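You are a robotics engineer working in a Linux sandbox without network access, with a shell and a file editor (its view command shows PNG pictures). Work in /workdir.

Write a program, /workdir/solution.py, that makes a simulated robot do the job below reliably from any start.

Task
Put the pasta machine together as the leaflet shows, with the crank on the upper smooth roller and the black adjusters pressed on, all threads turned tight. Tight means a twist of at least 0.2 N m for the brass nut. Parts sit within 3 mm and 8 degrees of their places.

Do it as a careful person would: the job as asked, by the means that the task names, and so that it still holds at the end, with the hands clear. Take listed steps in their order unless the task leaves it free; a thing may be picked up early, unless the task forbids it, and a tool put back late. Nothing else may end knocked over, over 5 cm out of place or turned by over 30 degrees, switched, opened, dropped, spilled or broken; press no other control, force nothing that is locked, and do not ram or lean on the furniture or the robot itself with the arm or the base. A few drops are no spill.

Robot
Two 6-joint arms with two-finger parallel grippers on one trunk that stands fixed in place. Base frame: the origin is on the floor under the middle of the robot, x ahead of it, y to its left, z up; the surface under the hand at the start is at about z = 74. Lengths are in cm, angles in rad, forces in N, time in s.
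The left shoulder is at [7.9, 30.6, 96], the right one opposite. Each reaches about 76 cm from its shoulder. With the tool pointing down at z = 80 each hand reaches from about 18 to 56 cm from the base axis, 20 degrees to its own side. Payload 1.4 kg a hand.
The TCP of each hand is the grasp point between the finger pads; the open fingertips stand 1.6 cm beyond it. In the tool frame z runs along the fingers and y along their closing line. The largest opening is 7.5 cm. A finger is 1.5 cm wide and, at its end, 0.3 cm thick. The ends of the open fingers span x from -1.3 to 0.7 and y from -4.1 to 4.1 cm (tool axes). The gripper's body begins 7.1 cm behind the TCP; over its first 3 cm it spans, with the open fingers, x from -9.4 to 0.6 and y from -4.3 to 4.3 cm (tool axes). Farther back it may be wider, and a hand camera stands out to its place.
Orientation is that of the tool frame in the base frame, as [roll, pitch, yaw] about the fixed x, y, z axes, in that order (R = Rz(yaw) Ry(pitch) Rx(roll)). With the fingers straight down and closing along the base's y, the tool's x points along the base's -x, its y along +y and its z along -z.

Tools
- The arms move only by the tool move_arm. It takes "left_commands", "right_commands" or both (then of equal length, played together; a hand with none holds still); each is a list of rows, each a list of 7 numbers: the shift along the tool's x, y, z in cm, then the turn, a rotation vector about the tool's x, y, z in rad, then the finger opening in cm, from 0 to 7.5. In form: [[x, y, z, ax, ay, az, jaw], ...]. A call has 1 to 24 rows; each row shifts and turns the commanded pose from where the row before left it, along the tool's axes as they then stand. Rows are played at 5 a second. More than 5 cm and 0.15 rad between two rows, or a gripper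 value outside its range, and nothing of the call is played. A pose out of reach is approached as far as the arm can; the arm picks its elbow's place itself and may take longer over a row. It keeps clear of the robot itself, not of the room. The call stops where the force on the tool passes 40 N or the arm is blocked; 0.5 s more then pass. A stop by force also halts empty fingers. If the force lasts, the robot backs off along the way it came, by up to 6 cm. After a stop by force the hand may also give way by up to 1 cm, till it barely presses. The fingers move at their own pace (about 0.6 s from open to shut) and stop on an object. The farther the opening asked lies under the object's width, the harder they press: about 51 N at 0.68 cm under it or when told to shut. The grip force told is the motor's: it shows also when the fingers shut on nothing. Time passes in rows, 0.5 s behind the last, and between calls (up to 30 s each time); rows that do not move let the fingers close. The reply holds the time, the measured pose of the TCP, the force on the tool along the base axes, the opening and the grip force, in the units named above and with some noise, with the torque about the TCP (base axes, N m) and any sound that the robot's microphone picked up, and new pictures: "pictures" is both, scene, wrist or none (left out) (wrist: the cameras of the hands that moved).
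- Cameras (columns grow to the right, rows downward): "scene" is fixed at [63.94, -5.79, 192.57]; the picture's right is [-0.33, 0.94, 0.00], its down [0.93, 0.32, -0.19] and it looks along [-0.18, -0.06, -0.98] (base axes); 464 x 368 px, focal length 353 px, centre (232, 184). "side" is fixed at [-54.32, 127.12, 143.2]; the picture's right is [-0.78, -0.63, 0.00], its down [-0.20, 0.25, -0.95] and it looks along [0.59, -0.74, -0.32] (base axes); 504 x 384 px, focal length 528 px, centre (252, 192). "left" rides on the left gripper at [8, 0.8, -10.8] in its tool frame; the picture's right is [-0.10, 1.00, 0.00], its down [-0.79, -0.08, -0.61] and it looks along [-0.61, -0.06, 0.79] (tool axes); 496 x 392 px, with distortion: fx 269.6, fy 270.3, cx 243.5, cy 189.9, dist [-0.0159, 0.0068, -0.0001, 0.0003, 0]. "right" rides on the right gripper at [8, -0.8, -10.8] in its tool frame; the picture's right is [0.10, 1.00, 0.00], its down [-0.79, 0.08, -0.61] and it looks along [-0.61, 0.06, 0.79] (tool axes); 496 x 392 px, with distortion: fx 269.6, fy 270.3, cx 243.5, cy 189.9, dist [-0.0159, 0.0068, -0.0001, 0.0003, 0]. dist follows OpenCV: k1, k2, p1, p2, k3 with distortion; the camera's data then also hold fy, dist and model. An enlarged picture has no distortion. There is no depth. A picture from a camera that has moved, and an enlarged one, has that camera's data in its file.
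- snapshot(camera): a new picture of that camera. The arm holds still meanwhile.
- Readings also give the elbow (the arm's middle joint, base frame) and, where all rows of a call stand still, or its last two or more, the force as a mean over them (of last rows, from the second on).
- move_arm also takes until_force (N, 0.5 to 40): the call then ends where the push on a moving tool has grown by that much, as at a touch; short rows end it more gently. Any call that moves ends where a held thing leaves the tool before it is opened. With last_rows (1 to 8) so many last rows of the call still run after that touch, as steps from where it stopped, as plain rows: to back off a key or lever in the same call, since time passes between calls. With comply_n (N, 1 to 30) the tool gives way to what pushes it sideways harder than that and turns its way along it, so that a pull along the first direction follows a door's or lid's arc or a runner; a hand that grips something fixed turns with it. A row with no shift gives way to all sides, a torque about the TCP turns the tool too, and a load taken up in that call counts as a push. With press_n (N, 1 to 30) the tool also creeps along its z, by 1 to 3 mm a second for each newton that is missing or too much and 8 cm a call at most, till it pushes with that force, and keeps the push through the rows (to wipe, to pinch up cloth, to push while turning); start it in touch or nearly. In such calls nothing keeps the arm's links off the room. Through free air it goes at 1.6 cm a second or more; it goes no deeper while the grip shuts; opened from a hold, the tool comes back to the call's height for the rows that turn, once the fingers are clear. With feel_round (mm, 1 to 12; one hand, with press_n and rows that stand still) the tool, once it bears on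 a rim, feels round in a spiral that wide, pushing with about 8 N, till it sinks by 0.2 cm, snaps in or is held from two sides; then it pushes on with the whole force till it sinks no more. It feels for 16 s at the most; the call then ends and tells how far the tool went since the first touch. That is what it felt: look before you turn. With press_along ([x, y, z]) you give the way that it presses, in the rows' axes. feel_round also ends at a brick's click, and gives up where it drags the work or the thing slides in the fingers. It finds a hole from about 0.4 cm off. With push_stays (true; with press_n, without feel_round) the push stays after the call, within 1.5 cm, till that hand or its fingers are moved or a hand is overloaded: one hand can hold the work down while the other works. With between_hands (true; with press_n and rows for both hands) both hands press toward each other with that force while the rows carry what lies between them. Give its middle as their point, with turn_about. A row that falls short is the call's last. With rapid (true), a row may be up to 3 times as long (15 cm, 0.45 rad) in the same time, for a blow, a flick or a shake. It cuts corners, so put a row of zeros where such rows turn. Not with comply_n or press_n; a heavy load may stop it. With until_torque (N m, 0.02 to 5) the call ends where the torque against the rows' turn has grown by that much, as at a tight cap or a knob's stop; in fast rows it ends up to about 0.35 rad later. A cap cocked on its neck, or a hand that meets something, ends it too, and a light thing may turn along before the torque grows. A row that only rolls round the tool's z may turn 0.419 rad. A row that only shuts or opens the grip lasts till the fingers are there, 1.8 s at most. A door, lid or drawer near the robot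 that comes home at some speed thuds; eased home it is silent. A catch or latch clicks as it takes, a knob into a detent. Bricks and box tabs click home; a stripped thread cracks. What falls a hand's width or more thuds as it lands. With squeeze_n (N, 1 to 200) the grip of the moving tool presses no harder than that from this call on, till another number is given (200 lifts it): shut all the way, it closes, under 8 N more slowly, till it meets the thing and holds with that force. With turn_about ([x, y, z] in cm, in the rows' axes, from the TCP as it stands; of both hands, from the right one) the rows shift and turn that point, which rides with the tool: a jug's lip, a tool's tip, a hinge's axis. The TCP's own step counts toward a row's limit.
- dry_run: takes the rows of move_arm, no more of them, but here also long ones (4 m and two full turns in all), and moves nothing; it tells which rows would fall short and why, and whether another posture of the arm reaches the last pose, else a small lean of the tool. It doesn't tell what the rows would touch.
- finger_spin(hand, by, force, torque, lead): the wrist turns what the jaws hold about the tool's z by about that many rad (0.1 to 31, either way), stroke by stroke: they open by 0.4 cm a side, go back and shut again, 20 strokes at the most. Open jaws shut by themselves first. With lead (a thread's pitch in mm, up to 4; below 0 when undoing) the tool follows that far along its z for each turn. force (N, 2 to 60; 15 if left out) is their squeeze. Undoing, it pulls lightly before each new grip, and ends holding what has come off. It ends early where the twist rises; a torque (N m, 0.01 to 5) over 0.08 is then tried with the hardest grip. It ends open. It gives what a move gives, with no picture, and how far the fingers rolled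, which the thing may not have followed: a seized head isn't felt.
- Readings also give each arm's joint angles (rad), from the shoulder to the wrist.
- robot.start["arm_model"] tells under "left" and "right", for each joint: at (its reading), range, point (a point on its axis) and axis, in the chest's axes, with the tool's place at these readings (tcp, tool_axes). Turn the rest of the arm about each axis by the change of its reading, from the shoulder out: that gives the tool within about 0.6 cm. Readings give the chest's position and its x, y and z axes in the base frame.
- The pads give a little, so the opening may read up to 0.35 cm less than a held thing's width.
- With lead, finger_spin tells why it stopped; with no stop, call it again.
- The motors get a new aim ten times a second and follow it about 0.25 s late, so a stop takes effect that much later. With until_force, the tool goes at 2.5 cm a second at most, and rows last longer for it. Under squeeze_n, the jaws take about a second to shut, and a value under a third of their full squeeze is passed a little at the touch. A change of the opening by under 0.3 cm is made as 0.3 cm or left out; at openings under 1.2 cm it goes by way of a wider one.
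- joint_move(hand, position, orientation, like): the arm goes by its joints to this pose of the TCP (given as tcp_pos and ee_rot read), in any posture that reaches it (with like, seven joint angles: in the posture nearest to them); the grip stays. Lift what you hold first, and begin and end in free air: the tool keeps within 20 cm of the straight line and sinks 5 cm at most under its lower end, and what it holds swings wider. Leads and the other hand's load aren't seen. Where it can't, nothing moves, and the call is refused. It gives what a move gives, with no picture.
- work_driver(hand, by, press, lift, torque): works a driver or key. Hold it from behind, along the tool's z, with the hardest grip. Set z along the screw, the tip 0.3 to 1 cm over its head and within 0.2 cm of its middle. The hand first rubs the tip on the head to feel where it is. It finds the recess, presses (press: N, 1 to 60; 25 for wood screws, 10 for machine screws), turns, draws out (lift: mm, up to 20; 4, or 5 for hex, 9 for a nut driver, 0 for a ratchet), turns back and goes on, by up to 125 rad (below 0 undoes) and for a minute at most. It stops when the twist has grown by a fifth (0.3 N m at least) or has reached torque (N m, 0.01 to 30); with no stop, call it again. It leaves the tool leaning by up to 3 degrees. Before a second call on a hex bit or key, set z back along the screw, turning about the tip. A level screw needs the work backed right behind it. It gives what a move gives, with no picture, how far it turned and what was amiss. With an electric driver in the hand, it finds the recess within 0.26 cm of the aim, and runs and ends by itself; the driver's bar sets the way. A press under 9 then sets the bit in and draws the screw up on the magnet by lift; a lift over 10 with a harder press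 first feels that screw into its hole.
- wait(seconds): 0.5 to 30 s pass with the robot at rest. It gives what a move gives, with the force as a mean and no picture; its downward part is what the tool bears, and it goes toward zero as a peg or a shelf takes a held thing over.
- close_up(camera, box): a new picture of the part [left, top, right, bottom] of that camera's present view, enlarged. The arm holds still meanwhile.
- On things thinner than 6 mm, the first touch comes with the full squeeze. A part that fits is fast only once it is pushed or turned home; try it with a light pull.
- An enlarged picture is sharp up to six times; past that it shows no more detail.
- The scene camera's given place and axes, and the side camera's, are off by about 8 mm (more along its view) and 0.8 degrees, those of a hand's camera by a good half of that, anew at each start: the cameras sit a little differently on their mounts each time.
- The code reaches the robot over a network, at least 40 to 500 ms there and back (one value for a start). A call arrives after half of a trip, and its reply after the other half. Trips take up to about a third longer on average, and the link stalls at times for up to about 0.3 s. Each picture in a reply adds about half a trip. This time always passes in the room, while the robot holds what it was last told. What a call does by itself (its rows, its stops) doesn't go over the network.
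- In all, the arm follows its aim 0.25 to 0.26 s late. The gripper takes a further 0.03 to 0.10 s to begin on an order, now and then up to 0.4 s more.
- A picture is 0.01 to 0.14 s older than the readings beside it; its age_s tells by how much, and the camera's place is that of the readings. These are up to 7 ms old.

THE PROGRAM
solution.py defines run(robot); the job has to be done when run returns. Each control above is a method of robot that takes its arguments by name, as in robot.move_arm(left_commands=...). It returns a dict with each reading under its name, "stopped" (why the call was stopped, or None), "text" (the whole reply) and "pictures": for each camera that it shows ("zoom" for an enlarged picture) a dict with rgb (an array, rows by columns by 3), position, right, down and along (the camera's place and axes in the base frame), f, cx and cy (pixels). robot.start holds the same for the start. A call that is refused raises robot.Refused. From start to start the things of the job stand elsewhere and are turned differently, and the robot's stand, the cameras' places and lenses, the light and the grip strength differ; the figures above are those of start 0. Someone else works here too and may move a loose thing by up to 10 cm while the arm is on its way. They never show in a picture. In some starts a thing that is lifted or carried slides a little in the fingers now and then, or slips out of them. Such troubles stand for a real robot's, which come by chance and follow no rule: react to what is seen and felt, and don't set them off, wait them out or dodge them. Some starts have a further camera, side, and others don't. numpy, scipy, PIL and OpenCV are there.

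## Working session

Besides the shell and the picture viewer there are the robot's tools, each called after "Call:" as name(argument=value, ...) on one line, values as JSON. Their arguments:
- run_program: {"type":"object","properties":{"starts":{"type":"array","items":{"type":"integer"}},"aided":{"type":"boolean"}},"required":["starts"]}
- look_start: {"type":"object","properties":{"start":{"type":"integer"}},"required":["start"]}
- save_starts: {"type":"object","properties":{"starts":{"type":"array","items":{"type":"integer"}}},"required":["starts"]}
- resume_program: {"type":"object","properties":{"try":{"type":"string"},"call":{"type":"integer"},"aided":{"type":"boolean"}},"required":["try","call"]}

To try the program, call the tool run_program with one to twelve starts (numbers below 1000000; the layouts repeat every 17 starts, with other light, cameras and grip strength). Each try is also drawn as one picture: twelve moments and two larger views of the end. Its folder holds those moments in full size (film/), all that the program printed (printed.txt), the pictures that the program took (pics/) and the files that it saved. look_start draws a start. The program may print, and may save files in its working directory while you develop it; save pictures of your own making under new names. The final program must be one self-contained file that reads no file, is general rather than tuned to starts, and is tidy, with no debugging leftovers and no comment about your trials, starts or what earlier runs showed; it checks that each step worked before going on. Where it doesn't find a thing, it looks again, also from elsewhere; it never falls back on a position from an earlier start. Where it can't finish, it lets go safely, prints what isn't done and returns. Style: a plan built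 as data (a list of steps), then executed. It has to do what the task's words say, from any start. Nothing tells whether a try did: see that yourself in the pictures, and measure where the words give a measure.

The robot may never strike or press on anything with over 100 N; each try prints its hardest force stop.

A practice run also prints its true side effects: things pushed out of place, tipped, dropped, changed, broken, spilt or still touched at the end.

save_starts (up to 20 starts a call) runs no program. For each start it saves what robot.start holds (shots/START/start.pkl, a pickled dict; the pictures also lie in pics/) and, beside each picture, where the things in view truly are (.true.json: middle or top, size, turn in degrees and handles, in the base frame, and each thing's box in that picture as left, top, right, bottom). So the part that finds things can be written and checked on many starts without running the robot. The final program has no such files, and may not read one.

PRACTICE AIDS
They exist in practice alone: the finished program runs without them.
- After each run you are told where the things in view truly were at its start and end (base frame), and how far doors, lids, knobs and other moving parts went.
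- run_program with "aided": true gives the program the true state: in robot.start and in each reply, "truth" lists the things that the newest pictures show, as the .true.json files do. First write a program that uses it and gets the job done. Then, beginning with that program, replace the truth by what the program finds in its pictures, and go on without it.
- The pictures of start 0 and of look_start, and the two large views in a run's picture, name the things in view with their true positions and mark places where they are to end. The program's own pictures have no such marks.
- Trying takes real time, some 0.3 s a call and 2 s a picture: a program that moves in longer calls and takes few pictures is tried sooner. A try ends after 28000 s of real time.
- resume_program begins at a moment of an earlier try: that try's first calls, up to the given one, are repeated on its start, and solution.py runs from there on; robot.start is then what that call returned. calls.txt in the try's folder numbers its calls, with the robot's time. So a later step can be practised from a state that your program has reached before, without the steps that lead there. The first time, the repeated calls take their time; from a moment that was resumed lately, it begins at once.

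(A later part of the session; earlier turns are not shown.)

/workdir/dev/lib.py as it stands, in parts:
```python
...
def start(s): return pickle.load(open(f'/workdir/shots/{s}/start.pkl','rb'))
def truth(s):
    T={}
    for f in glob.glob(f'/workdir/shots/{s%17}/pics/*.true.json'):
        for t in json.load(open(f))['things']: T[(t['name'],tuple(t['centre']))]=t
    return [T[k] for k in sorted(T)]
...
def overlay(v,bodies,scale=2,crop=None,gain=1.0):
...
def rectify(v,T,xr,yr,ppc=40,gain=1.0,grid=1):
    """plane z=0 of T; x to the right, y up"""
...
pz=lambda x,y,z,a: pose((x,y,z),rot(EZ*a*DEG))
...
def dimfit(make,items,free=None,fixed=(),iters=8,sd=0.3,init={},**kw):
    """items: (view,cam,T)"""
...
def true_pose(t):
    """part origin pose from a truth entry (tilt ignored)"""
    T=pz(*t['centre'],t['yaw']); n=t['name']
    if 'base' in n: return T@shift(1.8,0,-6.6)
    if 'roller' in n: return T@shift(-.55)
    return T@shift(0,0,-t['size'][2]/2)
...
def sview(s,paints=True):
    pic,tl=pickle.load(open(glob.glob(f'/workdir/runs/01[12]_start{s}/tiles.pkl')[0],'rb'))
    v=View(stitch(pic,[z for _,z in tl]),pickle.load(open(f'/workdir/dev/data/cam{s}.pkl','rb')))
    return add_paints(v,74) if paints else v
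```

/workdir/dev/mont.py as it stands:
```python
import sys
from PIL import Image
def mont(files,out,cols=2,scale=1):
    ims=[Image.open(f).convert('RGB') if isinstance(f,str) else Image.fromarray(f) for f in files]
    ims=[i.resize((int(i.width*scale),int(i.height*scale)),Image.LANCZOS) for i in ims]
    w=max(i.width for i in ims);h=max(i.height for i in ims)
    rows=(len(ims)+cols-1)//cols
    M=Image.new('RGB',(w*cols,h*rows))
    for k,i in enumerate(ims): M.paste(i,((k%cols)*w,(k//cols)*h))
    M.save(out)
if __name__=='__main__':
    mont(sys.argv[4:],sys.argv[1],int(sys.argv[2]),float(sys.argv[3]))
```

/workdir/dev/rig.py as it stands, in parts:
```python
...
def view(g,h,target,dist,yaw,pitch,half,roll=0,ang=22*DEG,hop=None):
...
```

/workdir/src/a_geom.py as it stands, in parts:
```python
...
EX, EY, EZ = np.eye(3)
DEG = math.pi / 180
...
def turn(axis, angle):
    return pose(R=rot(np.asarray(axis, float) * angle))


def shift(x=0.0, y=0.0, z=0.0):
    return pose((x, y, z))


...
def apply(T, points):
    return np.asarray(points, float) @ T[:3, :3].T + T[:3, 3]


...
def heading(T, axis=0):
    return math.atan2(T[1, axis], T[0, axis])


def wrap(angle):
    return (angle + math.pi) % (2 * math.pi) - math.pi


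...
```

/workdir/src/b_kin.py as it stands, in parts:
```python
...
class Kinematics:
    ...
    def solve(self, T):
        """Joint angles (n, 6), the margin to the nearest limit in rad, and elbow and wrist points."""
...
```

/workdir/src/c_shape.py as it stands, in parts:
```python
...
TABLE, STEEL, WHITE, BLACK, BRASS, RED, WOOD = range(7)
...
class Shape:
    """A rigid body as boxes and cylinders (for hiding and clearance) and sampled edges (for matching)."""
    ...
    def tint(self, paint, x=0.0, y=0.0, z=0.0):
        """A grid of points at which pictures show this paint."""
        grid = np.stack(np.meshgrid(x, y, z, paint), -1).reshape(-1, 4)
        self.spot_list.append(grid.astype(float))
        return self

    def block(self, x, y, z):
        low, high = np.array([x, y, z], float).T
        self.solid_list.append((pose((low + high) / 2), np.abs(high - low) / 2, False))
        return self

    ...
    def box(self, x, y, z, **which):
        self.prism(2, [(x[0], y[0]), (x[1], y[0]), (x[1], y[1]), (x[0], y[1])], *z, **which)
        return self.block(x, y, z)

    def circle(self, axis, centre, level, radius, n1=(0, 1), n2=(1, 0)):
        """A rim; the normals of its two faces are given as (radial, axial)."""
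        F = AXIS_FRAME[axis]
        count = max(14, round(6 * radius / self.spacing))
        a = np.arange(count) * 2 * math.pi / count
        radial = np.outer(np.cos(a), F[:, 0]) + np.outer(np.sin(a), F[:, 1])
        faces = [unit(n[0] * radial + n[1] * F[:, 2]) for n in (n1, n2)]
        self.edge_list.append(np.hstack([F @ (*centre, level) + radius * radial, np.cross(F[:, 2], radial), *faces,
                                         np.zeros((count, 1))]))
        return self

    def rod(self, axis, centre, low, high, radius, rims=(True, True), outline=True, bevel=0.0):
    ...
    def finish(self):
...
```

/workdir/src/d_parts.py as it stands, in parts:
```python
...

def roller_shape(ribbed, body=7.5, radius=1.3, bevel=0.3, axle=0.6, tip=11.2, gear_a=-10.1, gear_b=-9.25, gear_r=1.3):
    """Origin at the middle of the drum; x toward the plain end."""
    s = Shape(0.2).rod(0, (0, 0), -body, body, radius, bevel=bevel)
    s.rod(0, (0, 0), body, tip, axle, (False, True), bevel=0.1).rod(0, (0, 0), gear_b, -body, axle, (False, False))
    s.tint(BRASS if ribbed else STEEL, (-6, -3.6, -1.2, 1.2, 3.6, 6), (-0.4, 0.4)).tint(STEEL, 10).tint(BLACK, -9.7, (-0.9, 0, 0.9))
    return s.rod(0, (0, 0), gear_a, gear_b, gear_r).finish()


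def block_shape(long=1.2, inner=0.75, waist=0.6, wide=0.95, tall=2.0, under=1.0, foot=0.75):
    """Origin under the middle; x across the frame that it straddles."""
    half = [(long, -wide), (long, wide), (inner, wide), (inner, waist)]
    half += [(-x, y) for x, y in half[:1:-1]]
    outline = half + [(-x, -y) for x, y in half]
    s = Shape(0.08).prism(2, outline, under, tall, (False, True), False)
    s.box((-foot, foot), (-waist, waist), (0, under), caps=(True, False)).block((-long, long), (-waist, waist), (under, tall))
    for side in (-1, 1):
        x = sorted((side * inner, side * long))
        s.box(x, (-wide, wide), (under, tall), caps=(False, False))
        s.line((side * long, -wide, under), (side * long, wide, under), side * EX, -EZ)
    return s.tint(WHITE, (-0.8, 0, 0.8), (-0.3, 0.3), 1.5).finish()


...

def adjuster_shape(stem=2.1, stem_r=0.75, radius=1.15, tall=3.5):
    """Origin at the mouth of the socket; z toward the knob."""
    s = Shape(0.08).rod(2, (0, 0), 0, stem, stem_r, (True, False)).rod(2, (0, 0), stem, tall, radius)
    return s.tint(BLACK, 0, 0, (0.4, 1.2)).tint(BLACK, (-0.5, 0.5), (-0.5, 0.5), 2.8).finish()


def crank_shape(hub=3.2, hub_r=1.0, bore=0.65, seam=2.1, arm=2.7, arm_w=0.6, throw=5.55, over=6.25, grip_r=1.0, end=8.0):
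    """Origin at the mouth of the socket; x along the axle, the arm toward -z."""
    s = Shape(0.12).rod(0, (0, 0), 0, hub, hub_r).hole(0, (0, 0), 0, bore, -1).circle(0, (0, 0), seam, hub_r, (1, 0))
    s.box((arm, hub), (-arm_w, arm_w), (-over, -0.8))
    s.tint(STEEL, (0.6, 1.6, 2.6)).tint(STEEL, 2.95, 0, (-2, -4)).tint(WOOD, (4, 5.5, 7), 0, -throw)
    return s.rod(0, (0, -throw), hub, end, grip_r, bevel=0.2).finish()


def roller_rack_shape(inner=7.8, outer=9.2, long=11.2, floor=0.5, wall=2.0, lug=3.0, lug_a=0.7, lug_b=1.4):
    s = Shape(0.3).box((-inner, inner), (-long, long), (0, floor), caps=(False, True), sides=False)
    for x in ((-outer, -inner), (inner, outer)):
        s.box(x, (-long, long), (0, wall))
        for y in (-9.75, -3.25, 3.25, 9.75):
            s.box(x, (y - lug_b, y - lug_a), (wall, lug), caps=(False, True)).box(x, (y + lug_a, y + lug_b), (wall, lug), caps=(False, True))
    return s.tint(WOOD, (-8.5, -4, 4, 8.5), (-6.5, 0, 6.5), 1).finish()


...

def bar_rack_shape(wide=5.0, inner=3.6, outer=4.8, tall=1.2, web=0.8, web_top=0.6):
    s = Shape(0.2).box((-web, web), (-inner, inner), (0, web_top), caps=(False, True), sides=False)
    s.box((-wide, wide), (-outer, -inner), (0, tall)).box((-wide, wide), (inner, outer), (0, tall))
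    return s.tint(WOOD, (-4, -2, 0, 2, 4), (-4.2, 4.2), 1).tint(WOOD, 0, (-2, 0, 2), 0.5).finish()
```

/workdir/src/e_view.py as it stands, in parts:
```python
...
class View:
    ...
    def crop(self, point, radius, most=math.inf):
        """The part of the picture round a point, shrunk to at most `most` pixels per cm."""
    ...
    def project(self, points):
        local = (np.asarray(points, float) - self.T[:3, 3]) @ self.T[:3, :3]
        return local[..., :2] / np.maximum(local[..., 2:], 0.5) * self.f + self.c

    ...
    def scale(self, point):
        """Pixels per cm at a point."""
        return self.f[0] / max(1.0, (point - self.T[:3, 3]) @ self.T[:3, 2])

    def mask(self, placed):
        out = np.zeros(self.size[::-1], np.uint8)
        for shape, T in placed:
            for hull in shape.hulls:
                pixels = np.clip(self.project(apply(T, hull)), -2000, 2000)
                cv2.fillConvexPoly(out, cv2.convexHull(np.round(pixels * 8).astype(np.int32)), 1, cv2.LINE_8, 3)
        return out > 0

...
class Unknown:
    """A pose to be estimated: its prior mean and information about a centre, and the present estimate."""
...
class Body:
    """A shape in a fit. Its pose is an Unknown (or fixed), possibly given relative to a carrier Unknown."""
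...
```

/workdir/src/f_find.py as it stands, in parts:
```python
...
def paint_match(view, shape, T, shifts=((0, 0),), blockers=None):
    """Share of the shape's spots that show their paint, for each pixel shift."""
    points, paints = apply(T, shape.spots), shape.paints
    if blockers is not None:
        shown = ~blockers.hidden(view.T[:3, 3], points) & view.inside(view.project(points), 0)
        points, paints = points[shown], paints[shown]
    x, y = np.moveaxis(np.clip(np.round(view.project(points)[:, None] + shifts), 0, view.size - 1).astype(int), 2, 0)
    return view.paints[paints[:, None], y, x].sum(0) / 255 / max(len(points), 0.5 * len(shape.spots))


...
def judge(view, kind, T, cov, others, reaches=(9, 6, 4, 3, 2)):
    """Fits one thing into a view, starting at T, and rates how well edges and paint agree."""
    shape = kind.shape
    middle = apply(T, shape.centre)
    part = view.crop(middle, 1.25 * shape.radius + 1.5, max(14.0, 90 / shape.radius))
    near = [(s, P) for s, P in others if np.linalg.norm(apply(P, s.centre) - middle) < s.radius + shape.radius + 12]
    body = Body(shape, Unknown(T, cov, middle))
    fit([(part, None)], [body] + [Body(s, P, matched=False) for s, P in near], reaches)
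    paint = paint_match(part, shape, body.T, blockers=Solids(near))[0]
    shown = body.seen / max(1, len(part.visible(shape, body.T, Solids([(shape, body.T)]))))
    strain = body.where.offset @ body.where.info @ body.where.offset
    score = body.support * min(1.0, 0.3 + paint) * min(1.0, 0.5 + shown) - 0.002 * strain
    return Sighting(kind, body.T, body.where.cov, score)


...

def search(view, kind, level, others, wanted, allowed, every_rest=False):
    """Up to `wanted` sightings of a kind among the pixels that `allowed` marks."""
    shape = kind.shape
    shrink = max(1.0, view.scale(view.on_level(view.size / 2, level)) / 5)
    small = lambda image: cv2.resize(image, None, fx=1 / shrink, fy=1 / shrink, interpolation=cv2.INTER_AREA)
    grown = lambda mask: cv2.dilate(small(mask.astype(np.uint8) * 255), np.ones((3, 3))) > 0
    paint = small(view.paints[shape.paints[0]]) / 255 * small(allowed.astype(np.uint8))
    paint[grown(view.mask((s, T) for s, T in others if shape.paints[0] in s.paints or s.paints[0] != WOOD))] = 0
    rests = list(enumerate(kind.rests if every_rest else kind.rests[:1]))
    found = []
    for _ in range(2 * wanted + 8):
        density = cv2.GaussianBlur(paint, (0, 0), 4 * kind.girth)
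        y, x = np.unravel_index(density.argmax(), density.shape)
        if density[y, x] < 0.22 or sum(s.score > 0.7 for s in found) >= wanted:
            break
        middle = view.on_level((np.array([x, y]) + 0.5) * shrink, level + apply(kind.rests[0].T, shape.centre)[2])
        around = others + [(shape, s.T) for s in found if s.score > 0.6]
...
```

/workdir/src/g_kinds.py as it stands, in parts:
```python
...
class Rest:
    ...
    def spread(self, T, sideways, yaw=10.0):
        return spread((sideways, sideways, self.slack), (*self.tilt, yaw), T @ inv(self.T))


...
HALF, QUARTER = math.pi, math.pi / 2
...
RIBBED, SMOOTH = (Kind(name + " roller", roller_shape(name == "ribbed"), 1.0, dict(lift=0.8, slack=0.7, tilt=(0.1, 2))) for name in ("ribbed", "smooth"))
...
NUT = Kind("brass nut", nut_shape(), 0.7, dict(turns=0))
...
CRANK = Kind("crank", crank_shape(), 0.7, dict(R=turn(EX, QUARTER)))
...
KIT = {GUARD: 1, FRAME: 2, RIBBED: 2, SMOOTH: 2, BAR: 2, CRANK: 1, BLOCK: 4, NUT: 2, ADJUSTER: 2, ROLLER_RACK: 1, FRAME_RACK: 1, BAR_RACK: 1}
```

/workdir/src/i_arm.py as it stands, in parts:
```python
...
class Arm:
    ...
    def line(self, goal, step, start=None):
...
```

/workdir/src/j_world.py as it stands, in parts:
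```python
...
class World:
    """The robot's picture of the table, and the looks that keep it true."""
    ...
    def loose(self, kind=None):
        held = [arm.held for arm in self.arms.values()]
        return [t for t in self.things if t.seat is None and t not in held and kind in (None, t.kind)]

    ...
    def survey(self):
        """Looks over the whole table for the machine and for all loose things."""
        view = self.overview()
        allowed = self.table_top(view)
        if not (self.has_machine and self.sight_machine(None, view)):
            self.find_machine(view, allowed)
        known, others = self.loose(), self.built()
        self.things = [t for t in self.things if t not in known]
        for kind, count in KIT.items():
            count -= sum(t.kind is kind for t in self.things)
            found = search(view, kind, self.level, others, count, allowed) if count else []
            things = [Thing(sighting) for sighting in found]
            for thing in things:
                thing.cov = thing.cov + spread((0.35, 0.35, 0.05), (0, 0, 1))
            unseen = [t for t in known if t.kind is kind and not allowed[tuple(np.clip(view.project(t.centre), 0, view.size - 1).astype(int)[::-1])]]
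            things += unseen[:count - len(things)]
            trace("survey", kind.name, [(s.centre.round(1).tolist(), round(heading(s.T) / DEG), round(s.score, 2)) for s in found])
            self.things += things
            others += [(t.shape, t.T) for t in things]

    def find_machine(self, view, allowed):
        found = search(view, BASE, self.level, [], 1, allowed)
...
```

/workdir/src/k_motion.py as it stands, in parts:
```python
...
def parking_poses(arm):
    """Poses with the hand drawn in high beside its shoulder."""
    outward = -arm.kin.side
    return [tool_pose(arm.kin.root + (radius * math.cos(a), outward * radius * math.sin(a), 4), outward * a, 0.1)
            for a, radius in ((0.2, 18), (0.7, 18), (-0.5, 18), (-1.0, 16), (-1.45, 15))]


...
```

View /tmp/a.png

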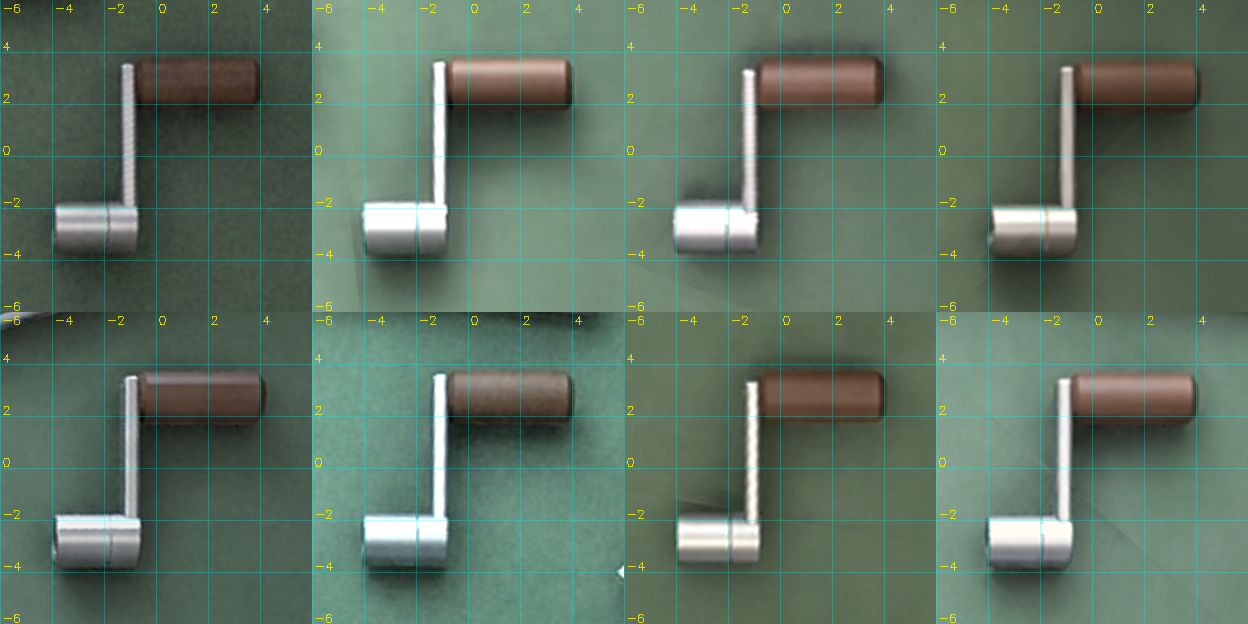

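```bash
cd /workdir/dev; cat > /tmp/c.py <<'E'
from lib import *
cv2.setNumThreads(1)
out=pickle.load(open('data/found.pkl','rb'))
items={k:[] for k in ('crank','roller rack','frame rack','bar rack','adjuster','brass nut')}; hues=[]
for s in range(17,34):
    v=sview(s); t=[t for t in truth(s) if 'crank' in t['name']][0]
    T=pz(*t['centre'],t['yaw'])@shift(-4,-2.75,0)@turn(EX,QUARTER)
    j=judge(v,CRANK,T,CRANK.rests[0].spread(T,1.),[])
    sp=apply(j.T,CRANK.shape.spots); px=np.round(v.project(sp)).astype(int)
    print(s,'%.2f'%j.score,v.paints[CRANK.shape.paints,px[:,1],px[:,0]],[(n[:8],round(sc,2)) for n,T,sc in out.get(s,[]) if 'rack' in n])
    def add(n,T,r):
        p=v.crop(T[:3,3],r); p.paints=None; items[n].append((p,Unknown(p.T,spread((.5,.5,.01),(.01,.01,2)),T[:3,3]),T))
    add('crank',j.T,11)
    for n,T,sc in out.get(s,[]):
        if n in items and n!='crank' and sc>.45: add(n,T,17 if 'rack' in n else 5)
print({k:len(v) for k,v in items.items()})
dimfit(crank_shape,items['crank'])
dimfit(adjuster_shape,items['adjuster']); dimfit(nut_shape,items['brass nut'])
ims=[]
for n,f in (('roller rack',roller_rack_shape),('frame rack',frame_rack_shape),('bar rack',bar_rack_shape)):
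    if items[n]:
        S=dimfit(f,items[n])
        for v,c,T in items[n][1:3]:
            im=overlay(v,[Body(S,T)],1,gain=1.5); ims.append(cv2.resize(im,(400,400)))
mont(ims,'/tmp/a.png',3)
E
python3 - < /tmp/c.py
```

```text
17 0.79 [255 255 255 255 255 255 255 255] [('roller r', np.float64(0.63)), ('frame ra', np.float64(0.6)), ('bar rack', np.float64(0.84))]
18 0.82 [255 255 255 255 255 255 255 255] [('roller r', np.float64(0.49)), ('frame ra', np.float64(0.69)), ('bar rack', np.float64(0.93))]
19 0.74 [255 255 255 255 255 255 255 255] [('roller r', np.float64(0.42)), ('frame ra', np.float64(0.71)), ('bar rack', np.float64(0.96))]
20 0.68 [255 255 255 255 255 255 255 255] [('roller r', np.float64(0.45)), ('frame ra', np.float64(0.76))]
21 0.74 [255 255 255 255 255 255 255 255] [('frame ra', np.float64(0.66)), ('bar rack', np.float64(0.86))]
22 0.80 [255 255 255 255 255 255 255 255] [('roller r', np.float64(0.58)), ('frame ra', np.float64(0.78)), ('bar rack', np.float64(0.84))]
23 0.76 [255 255 255 255 255 255 255 255] [('roller r', np.float64(0.58)), ('frame ra', np.float64(0.64)), ('bar rack', np.float64(0.93))]
24 0.74 [255 255 255 255 255 255 255 255] [('roller r', np.float64(0.61)), ('frame ra', np.float64(0.72)), ('bar rack', np.float64(0.82))]
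25 0.71 [255 255 255 255 255 255 255 255] []
26 0.81 [255 255 255 255 255 255 255 255] [('frame ra', np.float64(0.6)), ('bar rack', np.float64(0.43))]
27 0.65 [255 255 255 255 255 255 255 255] [('bar rack', np.float64(0.46))]
28 0.72 [255 255 255 255 255 255 255 255] [('roller r', np.float64(0.57)), ('frame ra', np.float64(0.65))]
29 0.67 [255 255 255 255 255 255 255 255] [('roller r', np.float64(0.47)), ('frame ra', np.float64(0.48)), ('bar rack', np.float64(0.84))]
30 0.73 [255 255 255 255 255 255 255 255] [('roller r', np.float64(0.45)), ('frame ra', np.float64(0.75)), ('bar rack', np.float64(0.88))]
31 0.80 [255 255 255 255 255 255 255 255] [('roller r', np.float64(0.61)), ('frame ra', np.float64(0.74)), ('bar rack', np.float64(0.92))]
32 0.69 [255 255 255 255 255 255 255 255] [('roller r', np.float64(0.61)), ('frame ra', np.float64(0.58)), ('bar rack', np.float64(0.89))]
33 0.83 [255 255 255 255 255 255 255 255] [('roller r', np.float64(0.61)), ('frame ra', np.float64(0.6)), ('bar rack', np.float64(0.87))]
{'crank': 17, 'roller rack': 10, 'frame rack': 15, 'bar rack': 13, 'adjuster': 34, 'brass nut': 33}
crank_shape hub=3.15(2), hub_r=0.86(1), bore=0.44(19), seam=2.15(6), arm=2.68(2), arm_w=0.11(6), throw=5.48(2), over=6.27(5), grip_r=0.97(1), end=8.06(3)
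adjuster_shape stem=2.01(3), stem_r=0.76(1), radius=1.16(1), tall=3.42(3)
nut_shape neck=1.71(12), neck_r=0.92(4), radius=1.24(1), tall=1.73(12), bore=0.36(1)
roller_rack_shape inner=7.65(1), outer=9.02(1), long=11.27(1), floor=1.49(5), wall=1.72(4), lug=2.84(4), lug_a=0.57(1), lug_b=1.35(1)
frame_rack_shape wide=6.52(1), long=6.30(1), floor=0.09(4), rib=1.43(5), rib_a=1.30(1), rib_b=1.30(1), rib_y=6.53(4)
bar_rack_shape wide=5.02(1), inner=3.61(1), outer=4.78(1), tall=1.09(5), web=0.81(1), web_top=0.20(7)
```

View /tmp/a.png

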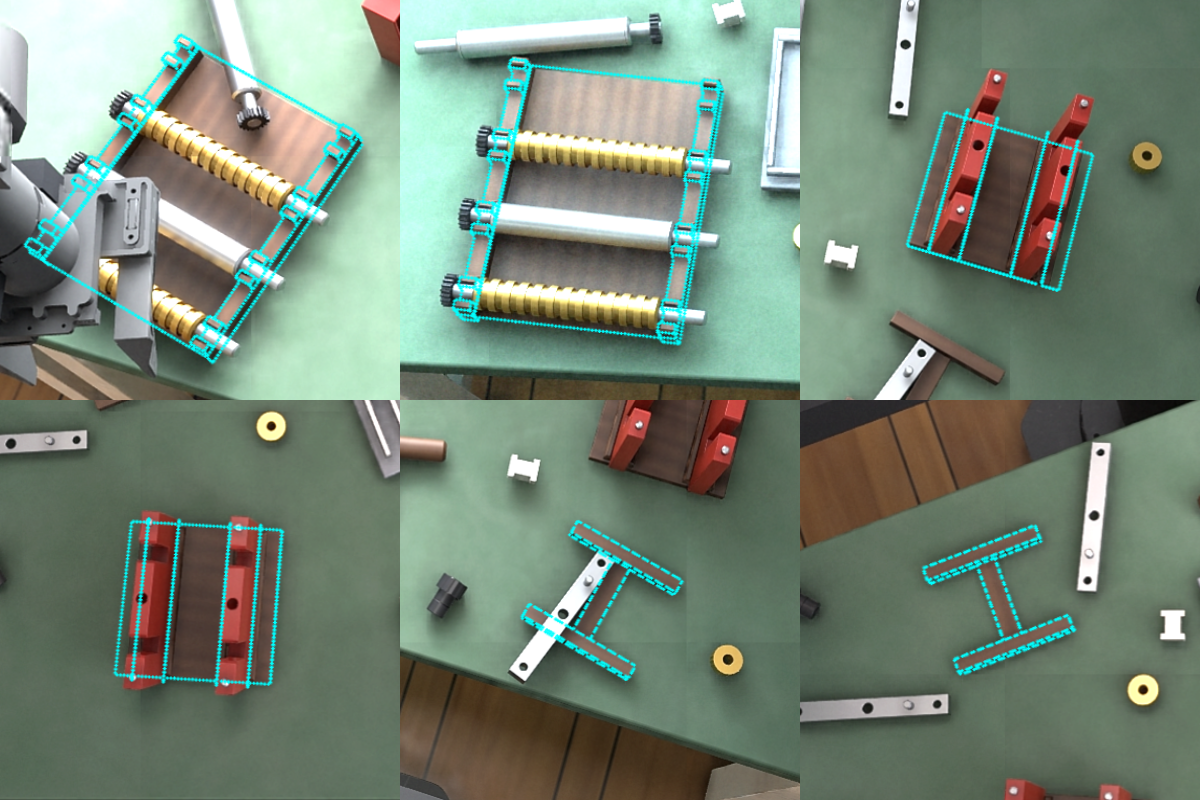

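```bash
cd /workdir; python3 - <<'E'
import re
s=open('src/d_parts.py').read()
a=s.index('def roller_rack_shape'); b=s.index('def bar_rack_shape')
s=s[:a]+'''def roller_rack_shape(inner=7.7, outer=9.05, long=11.25, floor=0.6, wall=2.0, lug=3.0):
    s = Shape(0.3).block((-inner, inner), (-long, long), (0, floor))
    for side in (-1, 1):
        x = sorted((side * inner, side * outer))
        s.box(x, (-long, long), (0, wall), sides=False, soft=True).line((-inner, side * long, floor), (inner, side * long, floor), EZ, side * EY)
        for y in (-9.75, -3.25, 3.25, 9.75):
            s.block(x, (y - 1.4, y - 0.65), (wall, lug)).block(x, (y + 0.65, y + 1.4), (wall, lug))
    return s.tint(WOOD, (-8.4, -4, 4, 8.4), (-6.5, 0, 6.5), 1).finish()


def frame_rack_shape(wide=6.5, long=6.25, floor=0.8, rib=1.6):
    s = Shape(0.3).box((-wide, wide), (-long, long), (0, floor), sides=False, soft=True)
    for x in (-4.55, -2.45, 2.45, 4.55):
        s.block((x - 0.25, x + 0.25), (-long, long), (floor, rib))
    return s.tint(WOOD, (-5.7, -1, 1, 5.7), (-5, 0, 5), floor).finish()


'''+s[b:]
s=s.replace('stem=2.1, stem_r=0.75, radius=1.15, tall=3.5','stem=2.0, stem_r=0.75, radius=1.15, tall=3.4').replace('hub_r=1.0, bore=0.65, seam=2.1, arm=2.7, arm_w=0.6, throw=5.55','hub_r=0.95, bore=0.65, seam=2.1, arm=2.7, arm_w=0.6, throw=5.5')
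open('src/d_parts.py','w').write(s)
E
cat > dev/t_survey.py <<'E'
from lib import *
cv2.setNumThreads(1)
LOG=[]
def trace(*a): LOG.append(a)
import lib; lib.trace=trace
class Fake:
    def __init__(s): s.start=start(0)
def offline_world(s):
    v=sview(s); w=World(Fake()); pic,_=pickle.load(open(glob.glob(f'/workdir/runs/01[12]_start{s}/tiles.pkl')[0],'rb'))
    w.lens=dict(pic,position=v.T[:3,3],right=v.T[:3,0],down=v.T[:3,1],along=v.T[:3,2]); w.overview=lambda: v
    for a in w.arms.values(): a.read=a.kin.solve(parking_poses(a)[0])[0][0]
    w.survey(); return w,v
if 'SS' in globals():
  out=pickle.load(open('data/found.pkl','rb'))
  for s in SS:
    t0=time.time(); LOG.clear(); w,v=offline_world(s); tr=truth(s); line='%d'%s; sc={a[1]:a[2] for a in LOG if a[0]=='survey'}
    out[s]=[(t.kind.name,t.T,1) for t in w.things]
    for k,n in KIT.items():
        f=w.loose(k); line+=' |'+k.name.split()[-1][:3]+(' MISS' if len(f)<n else '')
        for x,y in zip(f,sc[k.name]):
            c=[t for t in tr if k.name in t['name']]; line+=' %02d'%(100*y[2])
            if c and k is not NUT:
                t=min(c,key=lambda t:np.linalg.norm(t['centre']-x.centre)); e=np.linalg.norm(t['centre']-x.centre); a=wrap((heading(x.T)-t['yaw']*DEG)*2*math.pi/k.rests[0].turns)*k.rests[0].turns/2/math.pi/DEG
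                if (e>.7 or abs(a)>5): line+='(%.1f,%.0f)'%(e,a)
    print(line,'%.0fs'%(time.time()-t0))
  pickle.dump(out,open('data/found.pkl','wb'))
E
cd dev; (echo "SS=range(17,34)"; cat t_survey.py) | python3 -
```

```text
17 |gua 89 |fra 88 79 |rol 71(0.8,0) 69(0.8,0) |rol 60(0.9,1) 56 |bar 78(0.7,-0) 67(18.1,158) |cra 81 |blo 82 82 81 80 |nut MISS 83 |adj 84 78 |rac 78 |rac 73 |rac 84 7s
18 |gua 79 |fra 87 82 |rol 62(1.5,0) 41(47.0,-167) |rol 57(0.8,0) 57(53.7,-125) |bar 93 92 |cra 85 |blo 87 84 81 76 |nut 95 88 |adj 83 75 |rac MISS |rac 75 |rac 94 6s
19 |gua 85 |fra 90 85 |rol 65(0.9,0) 62 |rol 64(0.8,0) 57 |bar 87(0.7,0) 87 |cra 75 |blo 79 77 71 71 |nut 88 88 |adj 80 79 |rac 69 |rac 75 |rac 95 7s
20 |gua 84 |fra 87 86 |rol MISS 62(0.7,-0) |rol 71(0.8,-0) 59(17.2,16) |bar 79(0.8,1) 76(0.7,1) |cra MISS |blo 84 82 78 76 |nut 90 77 |adj 79 75 |rac 69 |rac 77 |rac MISS 9s
21 |gua 82 |fra 85 81 |rol MISS 66(0.8,-0) |rol 73 42(7.8,-153) |bar 62(1.7,180) 56(55.8,-92) |cra 51(42.6,40) |blo 89 86 82 77 |nut 96 91 |adj 81 79 |rac 49 |rac 80 |rac 85 8s
22 |gua 87 |fra 89(0.8,0) 89(0.8,0) |rol 53(0.9,-2) 49(0.9,3) |rol 62(1.1,0) 60(1.0,1) |bar 89(0.9,1) 88(0.9,1) |cra 81 |blo 85(0.8,0) 83(0.7,-2) 82(0.7,3) 71(0.7,2) |nut MISS |adj 67 54 |rac 63 |rac 78 |rac 83 7s
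23 |gua 89 |fra 91 90 |rol 73(0.7,0) 69(0.7,0) |rol 66(0.9,0) 63(0.8,0) |bar 96(0.9,0) 94(1.0,-1) |cra 77 |blo 89 85 84 76 |nut MISS 82 |adj 77 76 |rac 72 |rac 69 |rac 93 7s
24 |gua 79 |fra 89 85 |rol 71(0.9,-0) 60(0.7,2) |rol 69(0.8,-0) 54(34.1,-5) |bar 85 85(0.9,-1) |cra 76 |blo 90 89 89 79 |nut 94 82 |adj 77 74 |rac 76 |rac 73 |rac 81 6s
25 |gua 87 |fra 89 85 |rol MISS 51(0.7,-0) |rol 64(0.8,-0) 52(12.3,23) |bar 91 86 |cra 73 |blo 88 88 84 83 |nut 97 95 |adj 81 80 |rac 42 |rac MISS |rac MISS 6s
26 |gua 84 |fra 88 82 |rol 55 46(23.8,-179) |rol 68(0.8,-0) 44(58.3,-0) |bar 90 69 |cra 84 |blo 85 84 79 70 |nut 93 79 |adj 79 68 |rac 61 |rac 60 |rac 79 9s
27 |gua 86 |fra 88 81 |rol 64(1.0,0) 62(1.0,0) |rol 65(1.5,-179) 53(1.2,-2) |bar 92(0.9,-0) 77(1.0,-0) |cra 67 |blo 83(0.7,0) 74 74 66 |nut 96 78 |adj 78 74 |rac 61 |rac 79 |rac 85 7s
28 |gua 76 |fra 90(0.7,0) 87(0.8,0) |rol 66(0.8,1) 66 |rol 75(0.8,1) 65(0.9,-0) |bar MISS 79(1.1,1) |cra 74 |blo 81 80(0.7,-1) 79 66 |nut 88 75 |adj 69 66 |rac 78 |rac 71 |rac MISS 7s
29 |gua 77(0.8,0) |fra 88 79 |rol 57(1.1,180) 56(1.2,-0) |rol 60(1.2,0) 53(0.9,1) |bar 92 86 |cra 70 |blo 83(0.7,-2) 79 76 65(0.7,1) |nut 90 85 |adj 77 76 |rac 77 |rac 65 |rac 84 6s
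30 |gua 82 |fra 91 90 |rol 67(0.7,-0) 65(0.8,-0) |rol 59(47.0,-174) 56(0.8,-0) |bar 95(0.7,0) 73(55.7,112) |cra 74 |blo 88 81 78 74 |nut 87 82 |adj 85 79 |rac 78 |rac 74 |rac 90 5s
31 |gua 89 |fra 89 82 |rol 63(0.8,1) 62 |rol 66(1.0,0) 59(0.8,1) |bar 92(0.7,-1) 49(29.1,-43) |cra 82 |blo 82 81 79 78 |nut 96 84 |adj 77 74 |rac 82 |rac 76 |rac 91 6s
32 |gua 85(0.8,0) |fra 90(0.8,0) 89(0.8,0) |rol 53(1.2,3) 46(1.2,-2) |rol 53(1.5,1) 50(34.7,9) |bar 93(1.0,-0) 91(0.8,-0) |cra 69 |blo 90(0.9,-2) 89(0.9,1) 86(0.9,-0) 79(0.9,0) |nut 93 86 |adj 71 70 |rac 65 |rac 71 |rac 88 8s
33 |gua 92 |fra 90 79 |rol 57(0.9,2) 51(1.3,2) |rol 56(0.8,1) 56(0.8,0) |bar 93(0.7,0) 91(0.9,-0) |cra 87 |blo 89 88 84 81 |nut 81 79 |adj 80 80 |rac 77 |rac 71 |rac 86 5s
```

```bash
cd /workdir/dev; cat > /tmp/c.py <<'E'
from lib import *
ims=[]
for s in (19,23,29,33):
    v=sview(s)
    for K in (RIBBED,SMOOTH):
        t=[t for t in truth(s) if K.name in t['name']][-1]; T=true_pose(t)
        j=judge(v,K,T,K.rests[0].spread(T,.5),[])
        p=v.crop(T[:3,3],14); p.rgb=overlay(p,[Body(K.shape,j.T)],1); ims.append(rectify(p,j.T,(-12,12.5),(-2.5,2.5),ppc=25,grid=100)); print(s,round(j.score,2),(j.T-T)[:3,3],round(v.scale(T[:3,3])))
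mont(ims,'/tmp/a.png',2)
E
python3 - < /tmp/c.py
```

```text
19 0.61 [ 0.041 -0.172 -0.237] 11
19 0.65 [ 0.081 -0.083 -0.314] 11
23 0.68 [ 0.041 -0.181 -0.276] 11
23 0.65 [ 0.011 -0.141 -0.41 ] 11
29 0.68 [-0.186 -0.207 -0.292] 10
29 0.53 [-0.2   -0.123 -0.383] 10
33 0.74 [-0.144  0.085  0.012] 11
33 0.57 [ 0.005 -0.07  -0.258] 11
```

View /tmp/a.png

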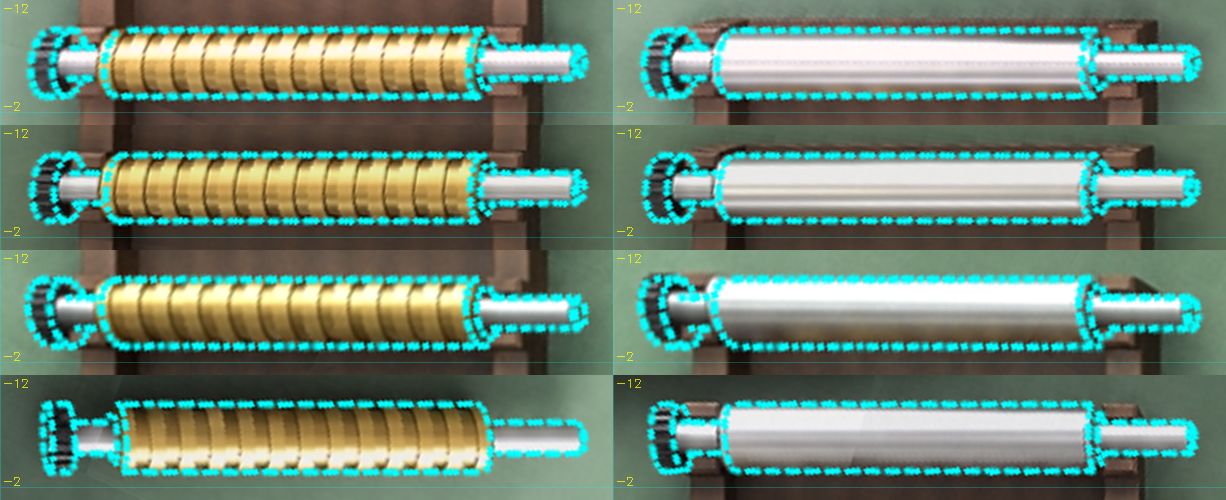

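```bash
cd /workdir; python3 - <<'E'
s=open('src/d_parts.py').read()
a=s.index('def roller_shape'); b=s.index('def block_shape')
s=s[:a]+'''def roller_shape(ribbed, body=7.5, radius=1.3, bevel=0.3, axle=0.6, tip=11.2, gear_a=-10.1, gear_b=-9.25, gear_r=1.3):
    """Origin at the middle of the drum; x toward the plain end."""
    s = Shape(0.2).rod(0, (0, 0), -body, body, radius, (False, False), bevel=bevel)
    s.rod(0, (0, 0), body, tip, axle, (False, True)).rod(0, (0, 0), gear_b, -body, axle, (False, False))
    s.rod(0, (0, 0), gear_a, gear_b, gear_r, (False, False), False)
    for level, size, sign in ((-body, radius - bevel, -1), (body, radius - bevel, 1), (gear_a, gear_r - 0.1, -1), (gear_b, gear_r - 0.1, 1)):
        s.circle(0, (0, 0), level, size, (0, sign), (1, 0.5 * sign), soft=True)
    s.tint(BRASS if ribbed else STEEL, (-6, -3.6, -1.2, 1.2, 3.6, 6), (-0.4, 0.4)).tint(STEEL, (-8.3, 8.5, 10))
    return s.tint(BLACK, -9.7, (-0.7, 0, 0.7), (-0.5, 0.5)).finish()


'''+s[b:]
open('src/d_parts.py','w').write(s)
s=open('src/c_shape.py').read()
s=s.replace('n1=(0, 1), n2=(1, 0)):','n1=(0, 1), n2=(1, 0), soft=False):').replace('np.zeros((count, 1))]))','np.full((count, 1), soft)]))')
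open('src/c_shape.py','w').write(s)
s=open('src/f_find.py').read()
s=s.replace('''    points, paints = apply(T, shape.spots), shape.paints
''','''    points, paints = apply(T, shape.spots), shape.paints
    weights = 1 / np.sqrt(np.bincount(paints)[paints])
    whole = weights.sum()
''').replace('points, paints = points[shown], paints[shown]','points, paints, weights = points[shown], paints[shown], weights[shown]').replace('return view.paints[paints[:, None], y, x].sum(0) / 255 / max(len(points), 0.5 * len(shape.spots))','return weights @ view.paints[paints[:, None], y, x] / 255 / max(weights.sum(), 0.5 * whole)')
s=s.replace('min(1.0, 0.3 + paint)','min(1.0, 0.2 + paint)')
s=s.replace('''    paint[grown(view.mask((s, T) for s, T in others if shape.paints[0] in s.paints or s.paints[0] != WOOD))] = 0
''','''    paint[grown(view.mask((s, T) for s, T in others if s.paints[0] != WOOD))] = 0
''')
s=s.replace('''def search(''','''def erase(view, placed):
    """Takes the paints of known things out of a view, so that nothing else is made of them."""
    for shape, T in placed:
        covered = cv2.dilate(view.mask([(shape, T)]).astype(np.uint8), np.ones((3, 3))) > 0
        for paint in {*shape.paints, *([WHITE] if STEEL in shape.paints else [])}:
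            view.paints[paint][covered] = 0


def search(''')
open('src/f_find.py','w').write(s)
s=open('src/j_world.py').read()
s=s.replace('''        for kind, count in KIT.items():
''','''        erase(view, others)
        for kind, count in KIT.items():
''').replace('''            others += [(t.shape, t.T) for t in things]
''','''            others += [(t.shape, t.T) for t in things]
            erase(view, [(kind.shape, s.T) for s in found if s.score > 0.6])
''')
open('src/j_world.py','w').write(s)
E
cd dev; sed -i 's/e>.7 or/e>1.2 or/' t_survey.py; (echo "SS=range(17,34)"; cat t_survey.py) | python3 -
```

```text
17 |gua 89 |fra 88 79 |rol 76 75 |rol 56 52 |bar 78 67(18.1,158) |cra 81 |blo 82 82 81 80 |nut MISS 83 |adj 84 78 |rac 78 |rac 73 |rac 84 5s
18 |gua 79 |fra 87 82 |rol MISS 71 |rol 61 50(53.9,-125) |bar 93 92 |cra 85 |blo 87 84 81 76 |nut 95 88 |adj 83 75 |rac MISS |rac 75 |rac 94 6s
19 |gua 85 |fra 90 85 |rol 70 69 |rol 67 59 |bar 87 87 |cra 75 |blo 79 77 71 64 |nut 88 88 |adj 80 79 |rac 70 |rac 67 |rac 95 6s
20 |gua 84 |fra 87 86 |rol 67 43(1.2,-0) |rol 76 66(15.5,17) |bar 79 76 |cra MISS |blo 84 82 78 76 |nut 90 77 |adj 79 75 |rac 73 |rac 77 |rac MISS 8s
21 |gua 82 |fra 85 81 |rol 69 46(14.7,-63) |rol MISS 78 |bar 61(2.4,179) 45(81.7,-155) |cra MISS |blo 89 86 82 77 |nut 96 91 |adj 81 79 |rac 41 |rac 80 |rac 85 8s
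22 |gua 83 |fra 89 89 |rol 53 52(0.9,180) |rol 70 60 |bar 89 88 |cra 81 |blo 85 82 80 63 |nut MISS |adj 67 54 |rac 61 |rac 76 |rac 83 6s
23 |gua 80 |fra 91 90 |rol 75 73 |rol 68 63 |bar 96 94 |cra 77 |blo 89 85 84 76 |nut MISS 82 |adj 77 76 |rac 72 |rac 62 |rac 93 6s
24 |gua 74 |fra 89 85 |rol 70 57 |rol 72 47 |bar 85 85 |cra 76 |blo 90 89 87 79 |nut 94 82 |adj 77 74 |rac 68 |rac 73 |rac 81 5s
25 |gua 87 |fra 89 85 |rol MISS 56 |rol 63 50(91.9,-90) |bar 91 86 |cra 73 |blo 88 88 84 83 |nut 97 95 |adj 81 80 |rac MISS |rac 56 |rac 42 6s
26 |gua 84 |fra 88 82 |rol MISS 61 |rol MISS 71 |bar 90 69 |cra 84 |blo 84 79 78 63 |nut 93 79 |adj 79 68 |rac 56 |rac 60 |rac 79 8s
27 |gua 86 |fra 88 81 |rol 63 57 |rol 62(1.1,-180) 56(1.3,-3) |bar 92 77 |cra 67 |blo 83 74 74 66 |nut 96 78 |adj 78 74 |rac 61 |rac 79 |rac 85 7s
28 |gua 76 |fra 90 87 |rol 76 67 |rol 80 64 |bar MISS 79 |cra 74 |blo 81 80 79 66 |nut 88 75 |adj 69 66 |rac 78 |rac 63 |rac MISS 7s
29 |gua 77 |fra 88 79 |rol 66 66 |rol 70 51 |bar 92 86 |cra 70 |blo 83 79 76 65 |nut 90 85 |adj 77 71 |rac 79 |rac 59 |rac 84 6s
30 |gua 82 |fra 91 90 |rol 74 69 |rol 56 55 |bar 95 93 |cra 74 |blo 88 81 78 74 |nut 87 82 |adj 85 79 |rac 82 |rac 74 |rac 90 5s
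31 |gua 89 |fra 89 82 |rol 67 64 |rol 66 61 |bar MISS 92 |cra 82 |blo 82 81 79 78 |nut 96 84 |adj 77 69 |rac 79 |rac 76 |rac 91 6s
32 |gua 85 |fra 90 89 |rol 69 46(1.2,-2) |rol 56 55(1.5,1) |bar 93 91 |cra 69 |blo 90 86 80 71 |nut 86 83 |adj 71 70 |rac 70 |rac 71 |rac 88 6s
33 |gua 92 |fra 90 79 |rol 72 63 |rol 56 54 |bar 93 91 |cra 87 |blo 89 88 84 81 |nut 81 79 |adj 80 79 |rac 77 |rac 71 |rac 86 5s
```

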